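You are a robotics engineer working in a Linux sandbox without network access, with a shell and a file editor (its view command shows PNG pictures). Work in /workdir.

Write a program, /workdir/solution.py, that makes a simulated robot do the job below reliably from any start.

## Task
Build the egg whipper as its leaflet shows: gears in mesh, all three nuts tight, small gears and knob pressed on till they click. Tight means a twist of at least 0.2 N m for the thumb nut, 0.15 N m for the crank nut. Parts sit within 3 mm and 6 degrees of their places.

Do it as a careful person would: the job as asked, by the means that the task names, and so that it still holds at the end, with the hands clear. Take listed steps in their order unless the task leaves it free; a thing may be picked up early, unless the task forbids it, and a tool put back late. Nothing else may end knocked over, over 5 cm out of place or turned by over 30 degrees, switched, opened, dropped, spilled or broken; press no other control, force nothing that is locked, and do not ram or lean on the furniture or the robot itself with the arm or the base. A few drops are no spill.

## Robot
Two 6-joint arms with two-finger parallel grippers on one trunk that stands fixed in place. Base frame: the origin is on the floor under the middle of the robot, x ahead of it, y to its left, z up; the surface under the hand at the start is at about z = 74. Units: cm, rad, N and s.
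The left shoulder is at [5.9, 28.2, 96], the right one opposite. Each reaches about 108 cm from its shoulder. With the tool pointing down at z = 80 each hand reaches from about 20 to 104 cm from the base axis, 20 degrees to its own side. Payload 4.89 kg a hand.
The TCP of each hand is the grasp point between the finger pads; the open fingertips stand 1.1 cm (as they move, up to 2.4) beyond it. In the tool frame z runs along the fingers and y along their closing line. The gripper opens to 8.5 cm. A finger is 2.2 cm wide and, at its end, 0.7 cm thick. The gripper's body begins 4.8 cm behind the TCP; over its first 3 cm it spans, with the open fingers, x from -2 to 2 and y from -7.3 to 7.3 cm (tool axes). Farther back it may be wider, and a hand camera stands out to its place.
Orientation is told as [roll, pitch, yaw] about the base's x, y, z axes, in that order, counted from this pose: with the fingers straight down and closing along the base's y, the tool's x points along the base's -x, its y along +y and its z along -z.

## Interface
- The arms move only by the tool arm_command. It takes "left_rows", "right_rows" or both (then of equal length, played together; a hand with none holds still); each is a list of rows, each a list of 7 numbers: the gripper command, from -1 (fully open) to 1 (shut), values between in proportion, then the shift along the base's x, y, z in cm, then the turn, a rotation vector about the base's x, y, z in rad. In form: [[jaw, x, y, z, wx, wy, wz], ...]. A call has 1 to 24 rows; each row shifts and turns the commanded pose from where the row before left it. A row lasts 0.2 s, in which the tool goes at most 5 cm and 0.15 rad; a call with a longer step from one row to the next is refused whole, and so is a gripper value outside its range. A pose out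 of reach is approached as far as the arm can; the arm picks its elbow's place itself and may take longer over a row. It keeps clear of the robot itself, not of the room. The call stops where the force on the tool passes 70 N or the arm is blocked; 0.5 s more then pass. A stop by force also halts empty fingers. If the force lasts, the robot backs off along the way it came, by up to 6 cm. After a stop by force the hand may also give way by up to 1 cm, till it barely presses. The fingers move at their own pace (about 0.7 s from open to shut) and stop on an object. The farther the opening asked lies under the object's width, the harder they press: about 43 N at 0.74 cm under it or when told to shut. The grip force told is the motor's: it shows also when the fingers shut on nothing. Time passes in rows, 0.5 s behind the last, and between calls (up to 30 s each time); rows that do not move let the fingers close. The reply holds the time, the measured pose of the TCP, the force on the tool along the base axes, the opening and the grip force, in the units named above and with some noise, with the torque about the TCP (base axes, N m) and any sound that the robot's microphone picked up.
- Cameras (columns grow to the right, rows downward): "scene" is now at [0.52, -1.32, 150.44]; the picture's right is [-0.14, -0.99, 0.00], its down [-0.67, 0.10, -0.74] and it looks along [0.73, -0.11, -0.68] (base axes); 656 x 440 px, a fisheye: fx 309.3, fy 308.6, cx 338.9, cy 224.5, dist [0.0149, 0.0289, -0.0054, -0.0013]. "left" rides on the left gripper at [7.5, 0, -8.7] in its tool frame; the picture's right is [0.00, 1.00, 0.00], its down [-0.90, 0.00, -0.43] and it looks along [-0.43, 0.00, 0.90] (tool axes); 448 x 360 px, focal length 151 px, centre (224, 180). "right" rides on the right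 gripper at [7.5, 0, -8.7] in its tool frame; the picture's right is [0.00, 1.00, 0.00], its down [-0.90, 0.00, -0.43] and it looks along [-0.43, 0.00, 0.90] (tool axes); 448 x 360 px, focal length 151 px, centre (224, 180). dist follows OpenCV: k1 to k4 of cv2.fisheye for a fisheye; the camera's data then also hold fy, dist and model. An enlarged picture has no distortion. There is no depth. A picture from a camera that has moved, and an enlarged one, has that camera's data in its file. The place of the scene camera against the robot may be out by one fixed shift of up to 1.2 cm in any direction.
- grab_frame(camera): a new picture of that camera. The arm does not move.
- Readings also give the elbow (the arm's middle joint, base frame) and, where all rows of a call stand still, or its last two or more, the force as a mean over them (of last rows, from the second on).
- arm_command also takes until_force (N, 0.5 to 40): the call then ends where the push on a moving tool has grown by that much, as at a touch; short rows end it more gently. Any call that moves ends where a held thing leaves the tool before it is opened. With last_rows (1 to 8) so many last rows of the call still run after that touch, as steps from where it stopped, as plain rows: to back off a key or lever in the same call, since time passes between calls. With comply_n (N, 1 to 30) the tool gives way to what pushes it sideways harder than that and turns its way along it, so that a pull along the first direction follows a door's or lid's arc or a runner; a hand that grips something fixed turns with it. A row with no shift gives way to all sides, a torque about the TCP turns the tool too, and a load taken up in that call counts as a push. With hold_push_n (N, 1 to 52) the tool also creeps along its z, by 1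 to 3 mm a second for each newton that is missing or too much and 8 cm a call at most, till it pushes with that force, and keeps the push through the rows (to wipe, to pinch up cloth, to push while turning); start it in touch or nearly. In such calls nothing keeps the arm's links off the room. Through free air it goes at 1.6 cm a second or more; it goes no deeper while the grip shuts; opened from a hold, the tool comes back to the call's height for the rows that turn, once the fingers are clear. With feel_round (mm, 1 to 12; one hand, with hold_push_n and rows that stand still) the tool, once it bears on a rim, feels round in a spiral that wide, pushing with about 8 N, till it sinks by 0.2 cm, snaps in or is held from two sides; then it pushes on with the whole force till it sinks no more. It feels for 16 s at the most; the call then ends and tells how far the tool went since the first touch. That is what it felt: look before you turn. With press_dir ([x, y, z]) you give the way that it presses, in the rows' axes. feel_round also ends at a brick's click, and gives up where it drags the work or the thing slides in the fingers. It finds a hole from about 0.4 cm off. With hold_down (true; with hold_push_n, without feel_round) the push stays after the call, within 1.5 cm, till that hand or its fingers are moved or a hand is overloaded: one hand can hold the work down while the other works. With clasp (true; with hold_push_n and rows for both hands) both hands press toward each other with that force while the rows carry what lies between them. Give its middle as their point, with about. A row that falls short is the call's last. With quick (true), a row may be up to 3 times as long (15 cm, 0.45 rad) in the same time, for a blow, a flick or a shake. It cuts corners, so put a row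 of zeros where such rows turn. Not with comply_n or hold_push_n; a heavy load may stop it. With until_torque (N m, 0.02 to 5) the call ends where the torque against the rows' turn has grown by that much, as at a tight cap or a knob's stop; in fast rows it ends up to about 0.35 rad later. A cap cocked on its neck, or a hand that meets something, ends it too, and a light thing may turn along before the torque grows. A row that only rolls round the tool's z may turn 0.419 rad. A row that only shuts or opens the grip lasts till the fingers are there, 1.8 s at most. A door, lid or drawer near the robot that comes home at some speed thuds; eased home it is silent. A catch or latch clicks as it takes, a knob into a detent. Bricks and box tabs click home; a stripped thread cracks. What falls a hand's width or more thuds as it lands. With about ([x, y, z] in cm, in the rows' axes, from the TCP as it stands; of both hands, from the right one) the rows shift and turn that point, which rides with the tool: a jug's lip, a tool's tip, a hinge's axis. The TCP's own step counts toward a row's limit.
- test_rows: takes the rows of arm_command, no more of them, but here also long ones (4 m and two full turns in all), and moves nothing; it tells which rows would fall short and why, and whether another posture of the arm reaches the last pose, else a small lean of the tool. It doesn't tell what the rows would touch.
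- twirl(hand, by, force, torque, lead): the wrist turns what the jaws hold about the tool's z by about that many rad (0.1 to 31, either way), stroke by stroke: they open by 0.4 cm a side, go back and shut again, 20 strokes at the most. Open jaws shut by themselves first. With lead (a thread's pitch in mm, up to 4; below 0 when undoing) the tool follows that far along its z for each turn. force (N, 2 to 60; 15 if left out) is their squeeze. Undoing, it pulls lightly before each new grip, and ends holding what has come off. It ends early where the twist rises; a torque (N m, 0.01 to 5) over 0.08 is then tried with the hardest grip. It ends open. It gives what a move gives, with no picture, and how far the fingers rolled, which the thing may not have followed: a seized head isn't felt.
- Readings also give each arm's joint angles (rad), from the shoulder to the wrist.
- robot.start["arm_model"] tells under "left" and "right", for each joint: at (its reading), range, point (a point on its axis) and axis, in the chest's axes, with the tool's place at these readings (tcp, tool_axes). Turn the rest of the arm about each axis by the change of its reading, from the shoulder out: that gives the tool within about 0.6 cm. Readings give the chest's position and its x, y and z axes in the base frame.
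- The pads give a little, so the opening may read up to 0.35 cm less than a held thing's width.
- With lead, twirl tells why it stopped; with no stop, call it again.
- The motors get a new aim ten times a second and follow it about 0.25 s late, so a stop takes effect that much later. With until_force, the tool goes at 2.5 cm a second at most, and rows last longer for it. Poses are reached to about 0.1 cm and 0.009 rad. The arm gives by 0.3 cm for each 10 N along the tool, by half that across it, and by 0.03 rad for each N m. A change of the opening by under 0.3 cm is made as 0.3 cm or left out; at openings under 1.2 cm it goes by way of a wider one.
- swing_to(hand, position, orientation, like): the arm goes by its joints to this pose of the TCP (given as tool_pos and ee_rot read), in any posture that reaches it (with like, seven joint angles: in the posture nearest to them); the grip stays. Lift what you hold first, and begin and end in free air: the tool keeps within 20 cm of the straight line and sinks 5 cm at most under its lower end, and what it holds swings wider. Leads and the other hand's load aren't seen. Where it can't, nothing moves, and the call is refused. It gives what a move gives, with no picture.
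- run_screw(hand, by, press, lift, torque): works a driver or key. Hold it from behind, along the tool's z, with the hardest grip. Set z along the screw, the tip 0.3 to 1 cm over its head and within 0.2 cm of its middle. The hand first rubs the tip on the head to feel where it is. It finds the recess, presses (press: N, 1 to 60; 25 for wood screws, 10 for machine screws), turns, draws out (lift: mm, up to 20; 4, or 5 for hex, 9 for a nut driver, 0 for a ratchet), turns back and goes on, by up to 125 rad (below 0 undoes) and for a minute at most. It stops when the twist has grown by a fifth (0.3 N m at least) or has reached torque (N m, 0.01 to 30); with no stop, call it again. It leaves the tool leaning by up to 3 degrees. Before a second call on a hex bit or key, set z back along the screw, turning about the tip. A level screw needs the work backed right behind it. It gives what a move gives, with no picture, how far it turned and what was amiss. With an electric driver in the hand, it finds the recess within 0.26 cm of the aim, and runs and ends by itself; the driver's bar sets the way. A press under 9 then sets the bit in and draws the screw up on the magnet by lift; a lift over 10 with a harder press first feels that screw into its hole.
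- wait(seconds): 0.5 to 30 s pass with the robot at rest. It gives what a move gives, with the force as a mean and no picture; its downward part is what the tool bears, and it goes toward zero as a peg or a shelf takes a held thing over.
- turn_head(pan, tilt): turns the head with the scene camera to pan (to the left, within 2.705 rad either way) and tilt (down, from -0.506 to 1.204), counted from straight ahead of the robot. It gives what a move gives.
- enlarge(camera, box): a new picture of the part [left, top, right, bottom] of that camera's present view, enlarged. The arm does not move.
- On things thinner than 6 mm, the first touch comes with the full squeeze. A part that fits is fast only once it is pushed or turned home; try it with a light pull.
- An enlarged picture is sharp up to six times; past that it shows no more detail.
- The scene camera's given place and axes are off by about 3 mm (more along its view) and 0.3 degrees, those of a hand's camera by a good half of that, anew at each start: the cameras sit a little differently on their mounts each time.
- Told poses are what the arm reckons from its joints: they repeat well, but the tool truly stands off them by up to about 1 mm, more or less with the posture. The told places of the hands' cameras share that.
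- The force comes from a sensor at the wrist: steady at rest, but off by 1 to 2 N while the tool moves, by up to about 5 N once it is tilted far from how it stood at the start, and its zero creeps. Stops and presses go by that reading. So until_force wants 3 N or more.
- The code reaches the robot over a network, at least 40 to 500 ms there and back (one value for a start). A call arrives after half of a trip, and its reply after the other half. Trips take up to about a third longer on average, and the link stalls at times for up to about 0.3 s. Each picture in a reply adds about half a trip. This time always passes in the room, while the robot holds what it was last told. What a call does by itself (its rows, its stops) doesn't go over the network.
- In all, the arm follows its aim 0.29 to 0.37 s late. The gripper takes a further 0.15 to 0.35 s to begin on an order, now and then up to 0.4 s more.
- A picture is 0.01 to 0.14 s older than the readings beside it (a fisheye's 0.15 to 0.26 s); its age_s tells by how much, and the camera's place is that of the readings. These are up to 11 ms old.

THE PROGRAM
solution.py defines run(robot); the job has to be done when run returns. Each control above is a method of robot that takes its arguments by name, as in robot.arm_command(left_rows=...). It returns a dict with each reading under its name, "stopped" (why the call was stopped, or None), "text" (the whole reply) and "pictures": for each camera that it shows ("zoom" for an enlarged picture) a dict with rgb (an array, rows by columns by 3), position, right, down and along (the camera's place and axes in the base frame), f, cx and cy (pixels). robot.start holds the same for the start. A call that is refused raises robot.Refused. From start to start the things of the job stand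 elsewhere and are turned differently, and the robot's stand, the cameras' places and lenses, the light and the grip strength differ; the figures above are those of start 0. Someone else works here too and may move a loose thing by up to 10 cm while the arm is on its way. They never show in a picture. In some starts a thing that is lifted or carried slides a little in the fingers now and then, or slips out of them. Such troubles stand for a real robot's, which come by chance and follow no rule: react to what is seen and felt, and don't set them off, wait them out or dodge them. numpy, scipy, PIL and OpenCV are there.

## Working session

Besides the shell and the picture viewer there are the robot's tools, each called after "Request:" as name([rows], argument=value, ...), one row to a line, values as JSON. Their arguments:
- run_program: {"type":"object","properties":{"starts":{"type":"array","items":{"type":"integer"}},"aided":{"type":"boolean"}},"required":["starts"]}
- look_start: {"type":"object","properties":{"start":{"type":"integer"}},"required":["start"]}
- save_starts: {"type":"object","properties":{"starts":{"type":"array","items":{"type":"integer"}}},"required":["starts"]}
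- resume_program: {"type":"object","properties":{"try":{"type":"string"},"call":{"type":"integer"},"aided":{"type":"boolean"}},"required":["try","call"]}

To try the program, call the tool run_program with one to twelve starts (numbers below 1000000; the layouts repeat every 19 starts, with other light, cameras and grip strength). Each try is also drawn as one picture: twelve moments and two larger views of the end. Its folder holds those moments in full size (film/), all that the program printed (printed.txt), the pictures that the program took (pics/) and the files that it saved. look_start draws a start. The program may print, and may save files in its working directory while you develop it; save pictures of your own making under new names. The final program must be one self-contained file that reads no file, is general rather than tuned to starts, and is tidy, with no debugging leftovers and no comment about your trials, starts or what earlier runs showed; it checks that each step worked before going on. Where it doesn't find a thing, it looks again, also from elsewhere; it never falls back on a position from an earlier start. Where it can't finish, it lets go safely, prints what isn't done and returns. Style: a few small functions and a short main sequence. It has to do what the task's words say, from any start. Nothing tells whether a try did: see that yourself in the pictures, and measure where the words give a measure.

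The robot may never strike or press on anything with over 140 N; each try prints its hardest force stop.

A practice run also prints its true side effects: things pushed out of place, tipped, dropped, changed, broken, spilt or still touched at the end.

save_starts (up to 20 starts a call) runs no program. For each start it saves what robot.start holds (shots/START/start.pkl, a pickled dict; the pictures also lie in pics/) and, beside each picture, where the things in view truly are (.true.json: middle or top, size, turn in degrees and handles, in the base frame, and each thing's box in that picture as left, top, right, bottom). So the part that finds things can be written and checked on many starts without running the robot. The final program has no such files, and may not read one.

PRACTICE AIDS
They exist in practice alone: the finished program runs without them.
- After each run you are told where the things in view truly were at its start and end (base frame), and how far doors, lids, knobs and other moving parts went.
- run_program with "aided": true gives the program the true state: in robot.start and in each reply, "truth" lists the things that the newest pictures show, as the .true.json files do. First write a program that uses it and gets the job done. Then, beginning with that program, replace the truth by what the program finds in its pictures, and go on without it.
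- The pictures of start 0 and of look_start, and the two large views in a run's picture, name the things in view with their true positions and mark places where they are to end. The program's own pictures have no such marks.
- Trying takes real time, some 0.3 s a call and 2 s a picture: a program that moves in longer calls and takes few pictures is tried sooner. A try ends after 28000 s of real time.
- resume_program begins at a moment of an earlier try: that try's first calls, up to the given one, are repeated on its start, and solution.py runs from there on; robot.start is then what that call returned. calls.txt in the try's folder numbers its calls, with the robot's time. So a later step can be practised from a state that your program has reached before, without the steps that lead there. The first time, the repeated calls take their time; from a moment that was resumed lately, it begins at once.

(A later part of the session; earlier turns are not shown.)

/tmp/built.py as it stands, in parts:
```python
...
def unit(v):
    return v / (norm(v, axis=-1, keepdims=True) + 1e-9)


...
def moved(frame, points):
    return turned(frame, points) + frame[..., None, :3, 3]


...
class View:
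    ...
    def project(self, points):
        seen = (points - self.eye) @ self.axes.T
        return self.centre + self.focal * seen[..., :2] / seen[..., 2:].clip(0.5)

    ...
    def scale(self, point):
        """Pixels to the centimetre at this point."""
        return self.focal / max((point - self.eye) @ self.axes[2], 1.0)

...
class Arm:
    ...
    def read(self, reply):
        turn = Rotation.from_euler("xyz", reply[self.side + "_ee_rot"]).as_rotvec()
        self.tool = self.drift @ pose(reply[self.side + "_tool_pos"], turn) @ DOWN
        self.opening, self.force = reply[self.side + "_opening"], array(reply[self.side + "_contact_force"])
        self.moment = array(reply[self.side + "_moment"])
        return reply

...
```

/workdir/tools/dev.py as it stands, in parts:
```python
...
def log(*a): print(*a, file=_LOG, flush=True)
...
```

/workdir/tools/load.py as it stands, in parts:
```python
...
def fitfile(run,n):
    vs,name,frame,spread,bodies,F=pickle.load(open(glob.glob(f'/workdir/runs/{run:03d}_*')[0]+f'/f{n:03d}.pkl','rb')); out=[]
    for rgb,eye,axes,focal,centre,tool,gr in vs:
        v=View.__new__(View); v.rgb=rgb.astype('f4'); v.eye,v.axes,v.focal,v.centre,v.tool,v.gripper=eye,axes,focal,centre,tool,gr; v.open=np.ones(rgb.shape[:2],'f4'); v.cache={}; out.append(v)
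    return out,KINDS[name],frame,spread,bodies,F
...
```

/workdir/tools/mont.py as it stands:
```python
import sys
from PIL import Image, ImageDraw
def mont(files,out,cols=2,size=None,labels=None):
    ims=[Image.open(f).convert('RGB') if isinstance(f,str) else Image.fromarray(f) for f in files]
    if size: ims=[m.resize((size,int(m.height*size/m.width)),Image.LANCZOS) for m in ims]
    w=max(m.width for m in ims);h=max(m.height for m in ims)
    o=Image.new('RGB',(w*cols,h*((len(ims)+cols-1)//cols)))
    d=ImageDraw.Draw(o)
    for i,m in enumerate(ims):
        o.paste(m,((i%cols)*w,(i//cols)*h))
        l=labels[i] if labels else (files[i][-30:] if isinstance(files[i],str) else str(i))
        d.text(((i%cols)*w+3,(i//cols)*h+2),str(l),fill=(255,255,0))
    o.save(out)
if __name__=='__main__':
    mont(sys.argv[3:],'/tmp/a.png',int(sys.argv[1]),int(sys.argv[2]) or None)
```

```bash
cd /workdir && cat runs/018_start0/log.txt | cut -c1-420 | head -60; ls runs/018_start0 | head -50; tail -n 30 runs/018_start0/full.txt | cut -c1-600
```

```text
  #299 r52 twirl {'hand': 'left', 'by': 31, 'force': 15, 'torque': 0.28, 'lead': 1.25} z=88.59 F=[ 0.9 -0.5 -0.1] M=[0.06 0.15 0.  ] open=0.00 the jaws are shut, and hold nothing [('fingers rolled', 0.0), ('strokes', 0)]
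['head pan, tilt: [0.0, 0.798]', 'fingers rolled: 0.0', 'strokes: 0', 'stopped: the jaws are shut, and hold nothing']
  v001 fit thumb nut n=1 sup=0.42 at [47.885  3.187 86.813] d=[-0.025  0.063 -0.404] tilt=[0. 0.] dyaw=-0.000
   TRUE thumb nut W [ 24.248 -36.02    0.748] yaw -52.0 tilt 0 [74.0, 75.5]
   TRUE thumb nut W [46.127 -3.651  0.817] yaw 52.0 tilt 0 [74.0, 75.5]
   TRUE whipper base W [ 0.109 -0.539  7.174] yaw 104.0 tilt 0 [74.0, 88.4]
   TRUE bridge plate W [11.349 -7.969  1.575] yaw 151.0 tilt 11 [73.9, 77.3]
== nut1 done: call 301 t=458.6 real=54
  v002 fit thumb nut n=1 sup=1.00 at [79.04  27.411 74.004] d=[ 0.006 -0.005  0.004] tilt=[ 0. -0.] dyaw=-0.000
  v003 fit thumb nut n=2 sup=0.96 at [79.051 27.395 74.024] d=[ 0.011 -0.017  0.019] tilt=[0. 0.] dyaw=0.000
  #308 r61 arm_c {'until_force': 5.0} z=76.81 F=[-0.2 -1.1 -0.1] M=[ 0.16 -0.01  0.  ] open=4.20  
  v004 fit thumb nut n=1 sup=0.96 at [79.06  27.442 74.031] d=[-0.017 -0.004 -0.001] tilt=[ 0.002 -0.006] dyaw=-0.000
  v005 fit bridge n=1 sup=0.70 at [49.607 -4.639 86.426] d=[-0.288  0.193 -0.   ] tilt=[-0.  0.] dyaw=-0.027
  v006 fit base n=1 sup=0.92 at [50.008 -4.8   74.024] d=[ 0.38  -0.151 -0.002] tilt=[-0.001  0.001] dyaw=0.000
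  v007 fit thumb nut n=1 sup=0.87 at [ 51.716 -12.732  89.43 ] d=[-0.001  0.001  0.002] tilt=[-0.004 -0.004] dyaw=0.000
  v008 fit thumb nut n=1 sup=0.86 at [ 51.684 -12.888  89.363] d=[0.    0.001 0.003] tilt=[-0.002 -0.006] dyaw=0.000
  v009 fit thumb nut n=1 sup=0.89 at [ 51.816 -12.765  89.352] d=[0.    0.001 0.003] tilt=[-0.003 -0.007] dyaw=0.000
lined [ 0.052  0.034 -0.078] [ 7.655 -1.34   2.499]
  #321 r79 arm_c {'until_force': 6} z=90.79 F=[ 1.3 -0.7  0.3] M=[ 0.06  0.22 -0.02] open=2.80 stopped in row 7 (left hand): FORCE 
left [-0.019 -0.002  0.762]
  #322 r162 twirl {'hand': 'left', 'by': 31, 'force': 15, 'torque': 0.28, 'lead': 1.25} z=90.48 F=[ 0.8 -1.   0. ] M=[ 0.16  0.13 -0.01] open=4.20  [('fingers rolled', 17.977), ('strokes', 7)]
['chest axes: [[1.0, 0.0, 0.0], [0.0, 1.0, 0.0], [0.0, 0.0, 1.0]]', 'head pan, tilt: [0.0, 0.798]', 'fingers rolled: 17.977', 'strokes: 7']
  v010 fit thumb nut n=1 sup=0.85 at [ 51.686 -12.784  87.597] d=[-0.078  0.015  0.367] tilt=[-0.001  0.   ] dyaw=-0.000
   TRUE thumb nut W [-8.188  0.061 14.37 ] yaw -73.0 tilt 0 [87.6, 89.1]
   TRUE thumb nut W [46.187 -2.336  0.81 ] yaw 52.0 tilt 0 [74.0, 75.5]
   TRUE whipper base W [ 0.104 -0.435  7.176] yaw 104.0 tilt 0 [74.0, 88.4]
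   TRUE bridge plate W [11.535 -7.568  1.576] yaw 151.0 tilt 11 [73.9, 77.3]
== nut2 done: call 324 t=547.2 real=164
calls.txt
f001.pkl
f002.pkl
f003.pkl
f004.pkl
f005.pkl
f006.pkl
f007.pkl
f008.pkl
f009.pkl
f010.pkl
film
film.png
full.txt
log.txt
pics
printed.txt
solution.py
state_nut1.pkl
state_nut2.pkl
v001.jpg
v002.jpg
v003.jpg
v004.jpg
v005.jpg
v006.jpg
v007.jpg
v008.jpg
v009.jpg
v010.jpg
right_gripper_force: 0.0
right_joint angles: [-0.738, -0.438, 0.0, 1.963, 1.522, 1.573, -0.738]
right_elbow: [-6.91, -29.29, 134.5]
chest position: [-0.0, -0.0, 96.0]
chest axes: [[1.0, 0.0, 0.0], [0.0, 1.0, 0.0], [0.0, 0.0, 1.0]]
head pan, tilt: [0.0, 0.798]
fingers rolled: 17.977
strokes: 7
#323 arm_command time: 547.2
left_tool_pos: [51.74, -12.76, 93.53]
left_ee_rot: [-0.003, 0.014, 2.915]
left_contact_force: [1.4, -0.7, -0.3]
left_moment: [0.11, 0.21, -0.03]
left_opening: 4.2
left_gripper_force: 0.2
left_joint angles: [0.689, 0.579, 0.0, 1.356, 1.944, 1.581, -2.679]
left_elbow: [23.5, 26.7, 131.6]
right_tool_pos: [37.93, -53.04, 112.02]
right_ee_rot: [0.0, 0.004, 0.0]
right_contact_force: [0.1, 0.6, 0.4]
right_moment: [-0.1, -0.02, -0.01]
right_opening: 2.63
right_gripper_force: 0.0
right_joint angles: [-0.738, -0.438, 0.0, 1.963, 1.522, 1.573, -0.738]
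right_elbow: [-6.91, -29.29, 134.5]
left joints allow a turn about the tool's z of: [0.349, -5.585]
chest position: [-0.0, -0.0, 96.0]
chest axes: [[1.0, 0.0, 0.0], [0.0, 1.0, 0.0], [0.0, 0.0, 1.0]]
head pan, tilt: [0.0, 0.798]
#324 enlarge 6.00 times; it has an f, cx and cy of its own
```

View /workdir/start0/pics/000_scene.png

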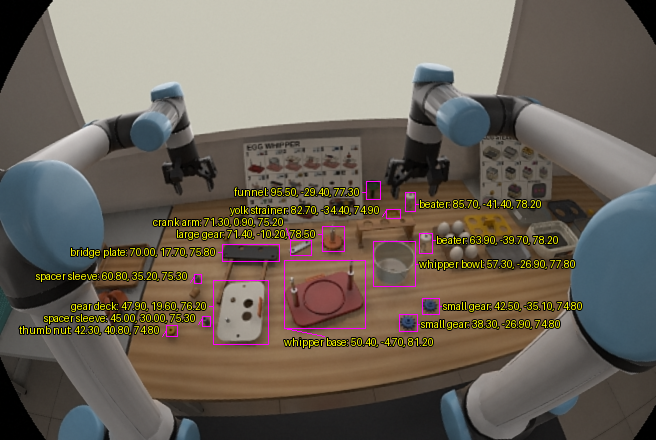

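```bash
cd /workdir && awk '/^#321/,/^#323/' runs/018_start0/full.txt | grep -v "^right\|^chest\|^head" | cut -c1-400; cat runs/018_start0/printed.txt | head -20; tail -n 42 runs/018_start0/calls.txt | cut -c1-200
```

```text
#321 arm_command time: 481.5
left_tool_pos: [51.76, -12.82, 90.79]
left_ee_rot: [-0.002, 0.004, -1.082]
left_contact_force: [1.3, -0.7, 0.3]
left_moment: [0.06, 0.22, -0.02]
left_opening: 2.8
left_gripper_force: 42.6
left_joint angles: [0.686, 0.609, 0.0, 1.377, 1.983, 1.571, -0.396]
left_elbow: [24.39, 25.99, 130.79]
left joints allow a turn about the tool's z of: [2.618, -3.316]
stopped in row 7 (left hand): the force on the tool changed by as much as was asked; the commanded pose now lies on the row's line, as far along as the tool got
#322 twirl time: 546.0
left_tool_pos: [51.73, -12.76, 90.48]
left_ee_rot: [-0.005, 0.012, 2.915]
left_contact_force: [0.8, -1.0, 0.0]
left_mean force: [0.73, -0.92, 0.13]
left_moment: [0.16, 0.13, -0.01]
left_opening: 4.2
left_gripper_force: 0.0
left_joint angles: [0.689, 0.607, 0.0, 1.393, 2.009, 1.581, -2.679]
left_elbow: [24.31, 26.01, 130.9]
fingers rolled: 17.977
strokes: 7
#323 arm_command time: 547.2
283 435.7 s enlarge
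284 437.0 s arm_command
285 437.1 s enlarge
286 438.2 s arm_command
287 438.4 s enlarge
288 441.5 s arm_command
289 443.7 s twirl
290 443.9 s enlarge
291 446.3 s twirl
292 446.5 s enlarge
293 448.9 s twirl
294 449.1 s enlarge
295 451.5 s twirl
296 451.6 s enlarge
297 454.0 s twirl
298 454.2 s enlarge
299 456.6 s twirl
300 458.6 s arm_command
301 458.8 s enlarge
302 461.9 s arm_command
303 462.1 s enlarge
304 462.4 s enlarge
305 464.0 s arm_command
306 464.1 s enlarge
307 465.2 s arm_command
308 467.2 s arm_command
309 468.7 s arm_command
310 468.9 s enlarge
311 470.8 s arm_command
312 474.8 s arm_command
313 474.9 s enlarge
314 475.2 s enlarge
315 476.6 s arm_command
316 476.7 s enlarge
317 477.8 s arm_command
318 478.0 s enlarge
319 479.0 s arm_command
320 479.2 s enlarge
321 481.5 s arm_command
322 546.0 s twirl
323 547.2 s arm_command
324 547.3 s enlarge
```

```bash
cd /workdir && cat runs/017_start0/log.txt | cut -c1-300 | tail -n 50
```

```text
  v003 fit bridge n=1 sup=0.82 at [68.256 17.998 75.366] d=[ 0.042 -0.032  0.003] tilt=[-0.005 -0.001] dyaw=0.002
  v004 fit deck n=1 sup=0.98 at [49.915 -4.843 83.231] d=[ 0.093 -0.038 -0.001] tilt=[-0.001  0.   ] dyaw=0.001
  v005 fit base n=1 sup=0.89 at [49.828 -4.816 74.028] d=[-0.101  0.03  -0.003] tilt=[-0.002  0.   ] dyaw=0.000
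  v006 fit bridge n=1 sup=0.84 at [49.829 -4.82  93.825] d=[ 0.     0.008 -0.001] tilt=[ 0.001 -0.004] dyaw=-0.002
lined [ 0.02  -0.007 -0.002] [ 4.403  2.562 -4.933]
  #266 arm_c {'until_force': 6} z=88.78 F=[ 2.2 -1.3 -1.5] M=[0.16 0.15 0.08] open=5.80  
  #267 arm_c {'until_force': 6} z=88.36 F=[ 0.5 -0.8  0.5] M=[0.08 0.06 0.01] open=5.80 stopped in row 4 (left hand): FORCE 
left [-0.025 -0.035 -0.048]
  v007 fit bridge n=1 sup=0.87 at [49.821 -4.858 86.356] d=[ 0.037 -0.009 -0.024] tilt=[-0.003 -0.003] dyaw=0.005
in base [-0.046 -0.001 12.328]
   TRUE bridge plate W [ 0.047  1.848 12.775] yaw 104.0 tilt 4 [86.2, 87.4]
== bridge done: call 270 t=419.5 real=201
  v008 fit thumb nut n=1 sup=0.98 at [42.249 40.792 74.055] d=[0.015 0.011 0.055] tilt=[-0. -0.] dyaw=-0.000
  v009 fit thumb nut n=2 sup=0.92 at [42.25  40.795 74.041] d=[ 0.001  0.003 -0.014] tilt=[ 0. -0.] dyaw=0.000
  #277 arm_c {'until_force': 5.0} z=76.73 F=[ 0.8 -1.2  0.1] M=[0.17 0.13 0.  ] open=4.20  
  v010 fit thumb nut n=1 sup=0.90 at [42.281 40.797 74.003] d=[-0.016  0.055 -0.   ] tilt=[-0.003 -0.004] dyaw=0.000
  v011 fit bridge n=1 sup=0.84 at [49.821 -4.818 86.426] d=[ 0.013 -0.005 -0.002] tilt=[-0. -0.] dyaw=0.008
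  v012 fit base n=1 sup=0.98 at [49.916 -4.841 74.026] d=[ 0.075 -0.021 -0.   ] tilt=[-0.002  0.001] dyaw=-0.000
  v013 fit thumb nut n=1 sup=0.92 at [47.935  3.145 89.463] d=[-0.003  0.002 -0.001] tilt=[-0.006  0.   ] dyaw=0.000
  v014 fit thumb nut n=1 sup=0.92 at [47.945  3.154 89.405] d=[-0.001  0.001 -0.   ] tilt=[-0.006 -0.   ] dyaw=0.000
lined [ 0.034  0.03  -0.012] [ 0.824 -4.284  2.34 ]
  #288 arm_c {'until_force': 6} z=90.70 F=[ 0.  -0.7  0.4] M=[0.06 0.04 0.01] open=2.77 stopped in row 8 (left hand): FORCE 
left [-0.003  0.     0.778]
hold [ 0.011 -0.003  2.741] roll 0.5541984739654406
== nuton done: call 288 t=442.0 real=222
  #289 twirl {'hand': 'left', 'by': 6.28, 'force': 15, 'torque': 0.25, 'lead': 2} z=90.65 F=[ 1.1 -1.3  0.4] M=[ 0.19  0.16 -0.02] open=4.12  [('fingers rolled', 6.283), ('strokes', 4)]
['fingers rolled: 6.283', 'strokes: 4'] roll 0.5576253403599462
  v015 fit thumb nut n=1 sup=0.32 at [47.931  3.163 88.917] d=[-0.014  0.009 -0.488] tilt=[-0.006  0.   ] dyaw=-0.000
   TRUE thumb nut W [ 8.274 -0.01  14.583] yaw 47.0 tilt 0 [87.9, 89.4]
   TRUE whipper base W [ 0.109 -0.539  7.174] yaw 104.0 tilt 0 [74.0, 88.4]
  #291 twirl {'hand': 'left', 'by': 6.28, 'force': 15, 'torque': 0.25, 'lead': 2} z=90.49 F=[ 0.5 -1.1 -0.8] M=[ 0.15  0.09 -0.02] open=4.12  [('fingers rolled', 6.283), ('strokes', 4)]
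['fingers rolled: 6.283', 'strokes: 4'] roll 0.5629369196619043
  v016 fit thumb nut n=1 sup=0.30 at [47.933  3.163 88.819] d=[ 0.003 -0.    -0.098] tilt=[-0.006 -0.   ] dyaw=0.000
   TRUE thumb nut W [ 8.275 -0.01  14.483] yaw 45.0 tilt 0 [87.7, 89.2]
   TRUE whipper base W [ 0.109 -0.539  7.174] yaw 104.0 tilt 0 [74.0, 88.4]
  #293 twirl {'hand': 'left', 'by': 6.28, 'force': 15, 'torque': 0.25, 'lead': 2} z=90.43 F=[ 0.1 -1.4 -0.1] M=[ 0.2   0.04 -0.02] open=4.12  [('fingers rolled', 6.283), ('strokes', 4)]
['fingers rolled: 6.283', 'strokes: 4'] roll 0.5642410876737215
  v017 fit thumb nut n=1 sup=0.30 at [47.933  3.159 88.659] d=[ 0.    -0.004 -0.16 ] tilt=[-0.006  0.   ] dyaw=-0.000
   TRUE thumb nut W [ 8.275 -0.01  14.383] yaw 45.0 tilt 0 [87.6, 89.1]
   TRUE whipper base W [ 0.109 -0.539  7.174] yaw 104.0 tilt 0 [74.0, 88.4]
  #295 twirl {'hand': 'left', 'by': 6.28, 'force': 15, 'torque': 0.25, 'lead': 2} z=90.32 F=[ 1.1 -1.3  0. ] M=[ 0.18  0.18 -0.03] open=4.12  [('fingers rolled', 6.283), ('strokes', 4)]
['fingers rolled: 6.283', 'strokes: 4'] roll 0.5642108331987145
  v018 fit thumb nut n=1 sup=0.34 at [47.926  3.145 88.541] d=[-0.007 -0.014 -0.118] tilt=[-0.006 -0.   ] dyaw=0.000
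   TRUE thumb nut W [ 8.275 -0.009 14.183] yaw 45.0 tilt 0 [87.5, 89.0]
   TRUE whipper base W [ 0.109 -0.539  7.174] yaw 104.0 tilt 0 [74.0, 88.4]
  #297 twirl {'hand': 'left', 'by': 6.28, 'force': 15, 'torque': 0.25, 'lead': 2} z=90.19 F=[ 0.8 -1.4 -0.7] M=[ 0.2   0.14 -0.04] open=4.12  [('fingers rolled', 6.283), ('strokes', 4)]
['fingers rolled: 6.283', 'strokes: 4'] roll 0.5650761763029812
  v019 fit thumb nut n=1 sup=0.37 at [47.905  3.131 88.374] d=[-0.022 -0.014 -0.167] tilt=[-0.007 -0.   ] dyaw=0.000
   TRUE thumb nut W [ 8.275 -0.009 14.083] yaw 45.0 tilt 0 [87.4, 88.9]
   TRUE whipper base W [ 0.109 -0.539  7.174] yaw 104.0 tilt 0 [74.0, 88.4]
```

```bash
cd /workdir && ls -ld --time-style=full-iso runs/006* runs/007* | cut -c30-; for d in runs/006_start19 runs/006_start20 runs/006_start28; do ls -l --time-style=full-iso $d | cut -c25-; done; tail -1 runs/006_start19/calls.txt
```

```text
 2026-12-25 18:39:48.440391184 +0000 runs/006_start19
 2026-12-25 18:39:51.368391059 +0000 runs/006_start20
 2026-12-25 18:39:06.168392990 +0000 runs/006_start21
 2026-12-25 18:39:05.648393012 +0000 runs/006_start22
 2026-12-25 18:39:07.292392942 +0000 runs/006_start23
 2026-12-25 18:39:30.348391957 +0000 runs/006_start24
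 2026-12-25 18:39:30.072391969 +0000 runs/006_start25
 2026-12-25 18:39:30.696391942 +0000 runs/006_start26
 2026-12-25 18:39:05.876393002 +0000 runs/006_start27
 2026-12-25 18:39:33.628391817 +0000 runs/006_start28
 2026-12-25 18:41:02.852388005 +0000 runs/007_start29
 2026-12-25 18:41:03.932387959 +0000 runs/007_start30
 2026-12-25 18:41:30.268386834 +0000 runs/007_start31
 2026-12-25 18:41:39.552386437 +0000 runs/007_start32
 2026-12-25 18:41:35.740386600 +0000 runs/007_start33
 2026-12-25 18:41:35.496386611 +0000 runs/007_start34
 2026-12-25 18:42:01.472385501 +0000 runs/007_start35
 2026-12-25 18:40:57.428388237 +0000 runs/007_start36
 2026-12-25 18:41:02.068388039 +0000 runs/007_start37

      403 1970-01-01 00:00:00.000000000 +0000 calls.txt
     4096 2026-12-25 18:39:48.432391184 +0000 film
  1017090 1970-01-01 00:00:00.000000000 +0000 film.png
     4096 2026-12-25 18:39:42.274241632 +0000 pics
        0 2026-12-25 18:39:20.792392365 +0000 printed.txt
     2200 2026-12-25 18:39:20.463376921 +0000 solution.py
 10552314 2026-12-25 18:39:42.288391447 +0000 sv.pkl

      405 1970-01-01 00:00:00.000000000 +0000 calls.txt
     4096 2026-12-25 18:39:51.356391059 +0000 film
  1232641 1970-01-01 00:00:00.000000000 +0000 film.png
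     4096 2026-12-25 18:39:45.373808552 +0000 pics
        0 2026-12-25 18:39:22.086923538 +0000 printed.txt
     2200 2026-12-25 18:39:21.766310102 +0000 solution.py
 10552314 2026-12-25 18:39:45.388391314 +0000 sv.pkl

      406 1970-01-01 00:00:00.000000000 +0000 calls.txt
     4096 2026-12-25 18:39:33.616391817 +0000 film
  1215840 1970-01-01 00:00:00.000000000 +0000 film.png
     4096 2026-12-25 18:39:27.840710940 +0000 pics
        0 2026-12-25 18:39:03.496497381 +0000 printed.txt
     2200 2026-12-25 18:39:03.201025392 +0000 solution.py
 10552314 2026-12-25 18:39:27.884392062 +0000 sv.pkl
21 24.6 s enlarge
```

```bash
cd /workdir && grep -n "large gear" runs/016_start0/log.txt runs/017_start0/log.txt | cut -c1-200; cat > /tmp/a.py <<'E'
exec(open('/workdir/tools/load.py').read())
import re
ns=[int(m) for m in re.findall(r'v(\d+) fit large gear',open('/workdir/runs/016_start0/log.txt').read())]
ims=[]
for n in ns:
    vs,k,fr,sp,b,F=fitfile(16,n); v=vs[-1]
    p=moved(F,array([[0,0,7.9]]))[0]; u=v.project(p[None])[0]; s=v.scale(p)*1.6
    im=cv2.getRectSubPix(v.rgb,(int(2*s),int(2*s)),(float(u[0]),float(u[1])))
    print(n,v.scale(p),unit(v.eye-p))
    ims.append(cv2.resize(im,(300,300),interpolation=cv2.INTER_CUBIC).clip(0,255).astype('u1'))
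cv2.imwrite('/tmp/vv.png',np.hstack(ims)[...,::-1])
E
python3 /tmp/a.py
```

```text
runs/016_start0/log.txt:36:  v017 fit large gear n=1 sup=0.89 at [ 71.562 -10.152  74.09 ] d=[ 0.016 -0.027  0.09 ] tilt=[-0.001  0.   ] dyaw=-0.114
runs/016_start0/log.txt:37:  v018 fit large gear n=2 sup=0.87 at [ 71.536 -10.131  74.111] d=[-0.026  0.021  0.02 ] tilt=[-0.001  0.   ] dyaw=0.003
runs/016_start0/log.txt:39:  v019 fit large gear n=1 sup=0.75 at [ 71.56  -10.145  74.112] d=[-0.007  0.02  -0.01 ] tilt=[-0.005  0.   ] dyaw=0.003
runs/016_start0/log.txt:43:  v023 fit large gear n=1 sup=0.73 at [47.543 -9.028 87.146] d=[-0.004  0.004 -0.002] tilt=[-0.    -0.001] dyaw=-0.001
runs/016_start0/log.txt:47:  v024 fit large gear n=1 sup=0.85 at [47.539 -8.986 83.863] d=[-0.003 -0.003  0.048] tilt=[-0.002 -0.002] dyaw=-0.002
runs/016_start0/log.txt:49:   TRUE large gear W [-3.462  3.518 14.263] yaw -63.0 tilt 0 [83.7, 92.8]
17 32.88264664609166 [0.123 0.019 0.992]
18 29.029488670121022 [-0.191 -0.511  0.838]
19 30.519086316858917 [-0.241 -0.653  0.718]
23 30.51453558623937 [-0.639  0.274  0.719]
24 28.55368162447605 [-0.529  0.225  0.818]
```

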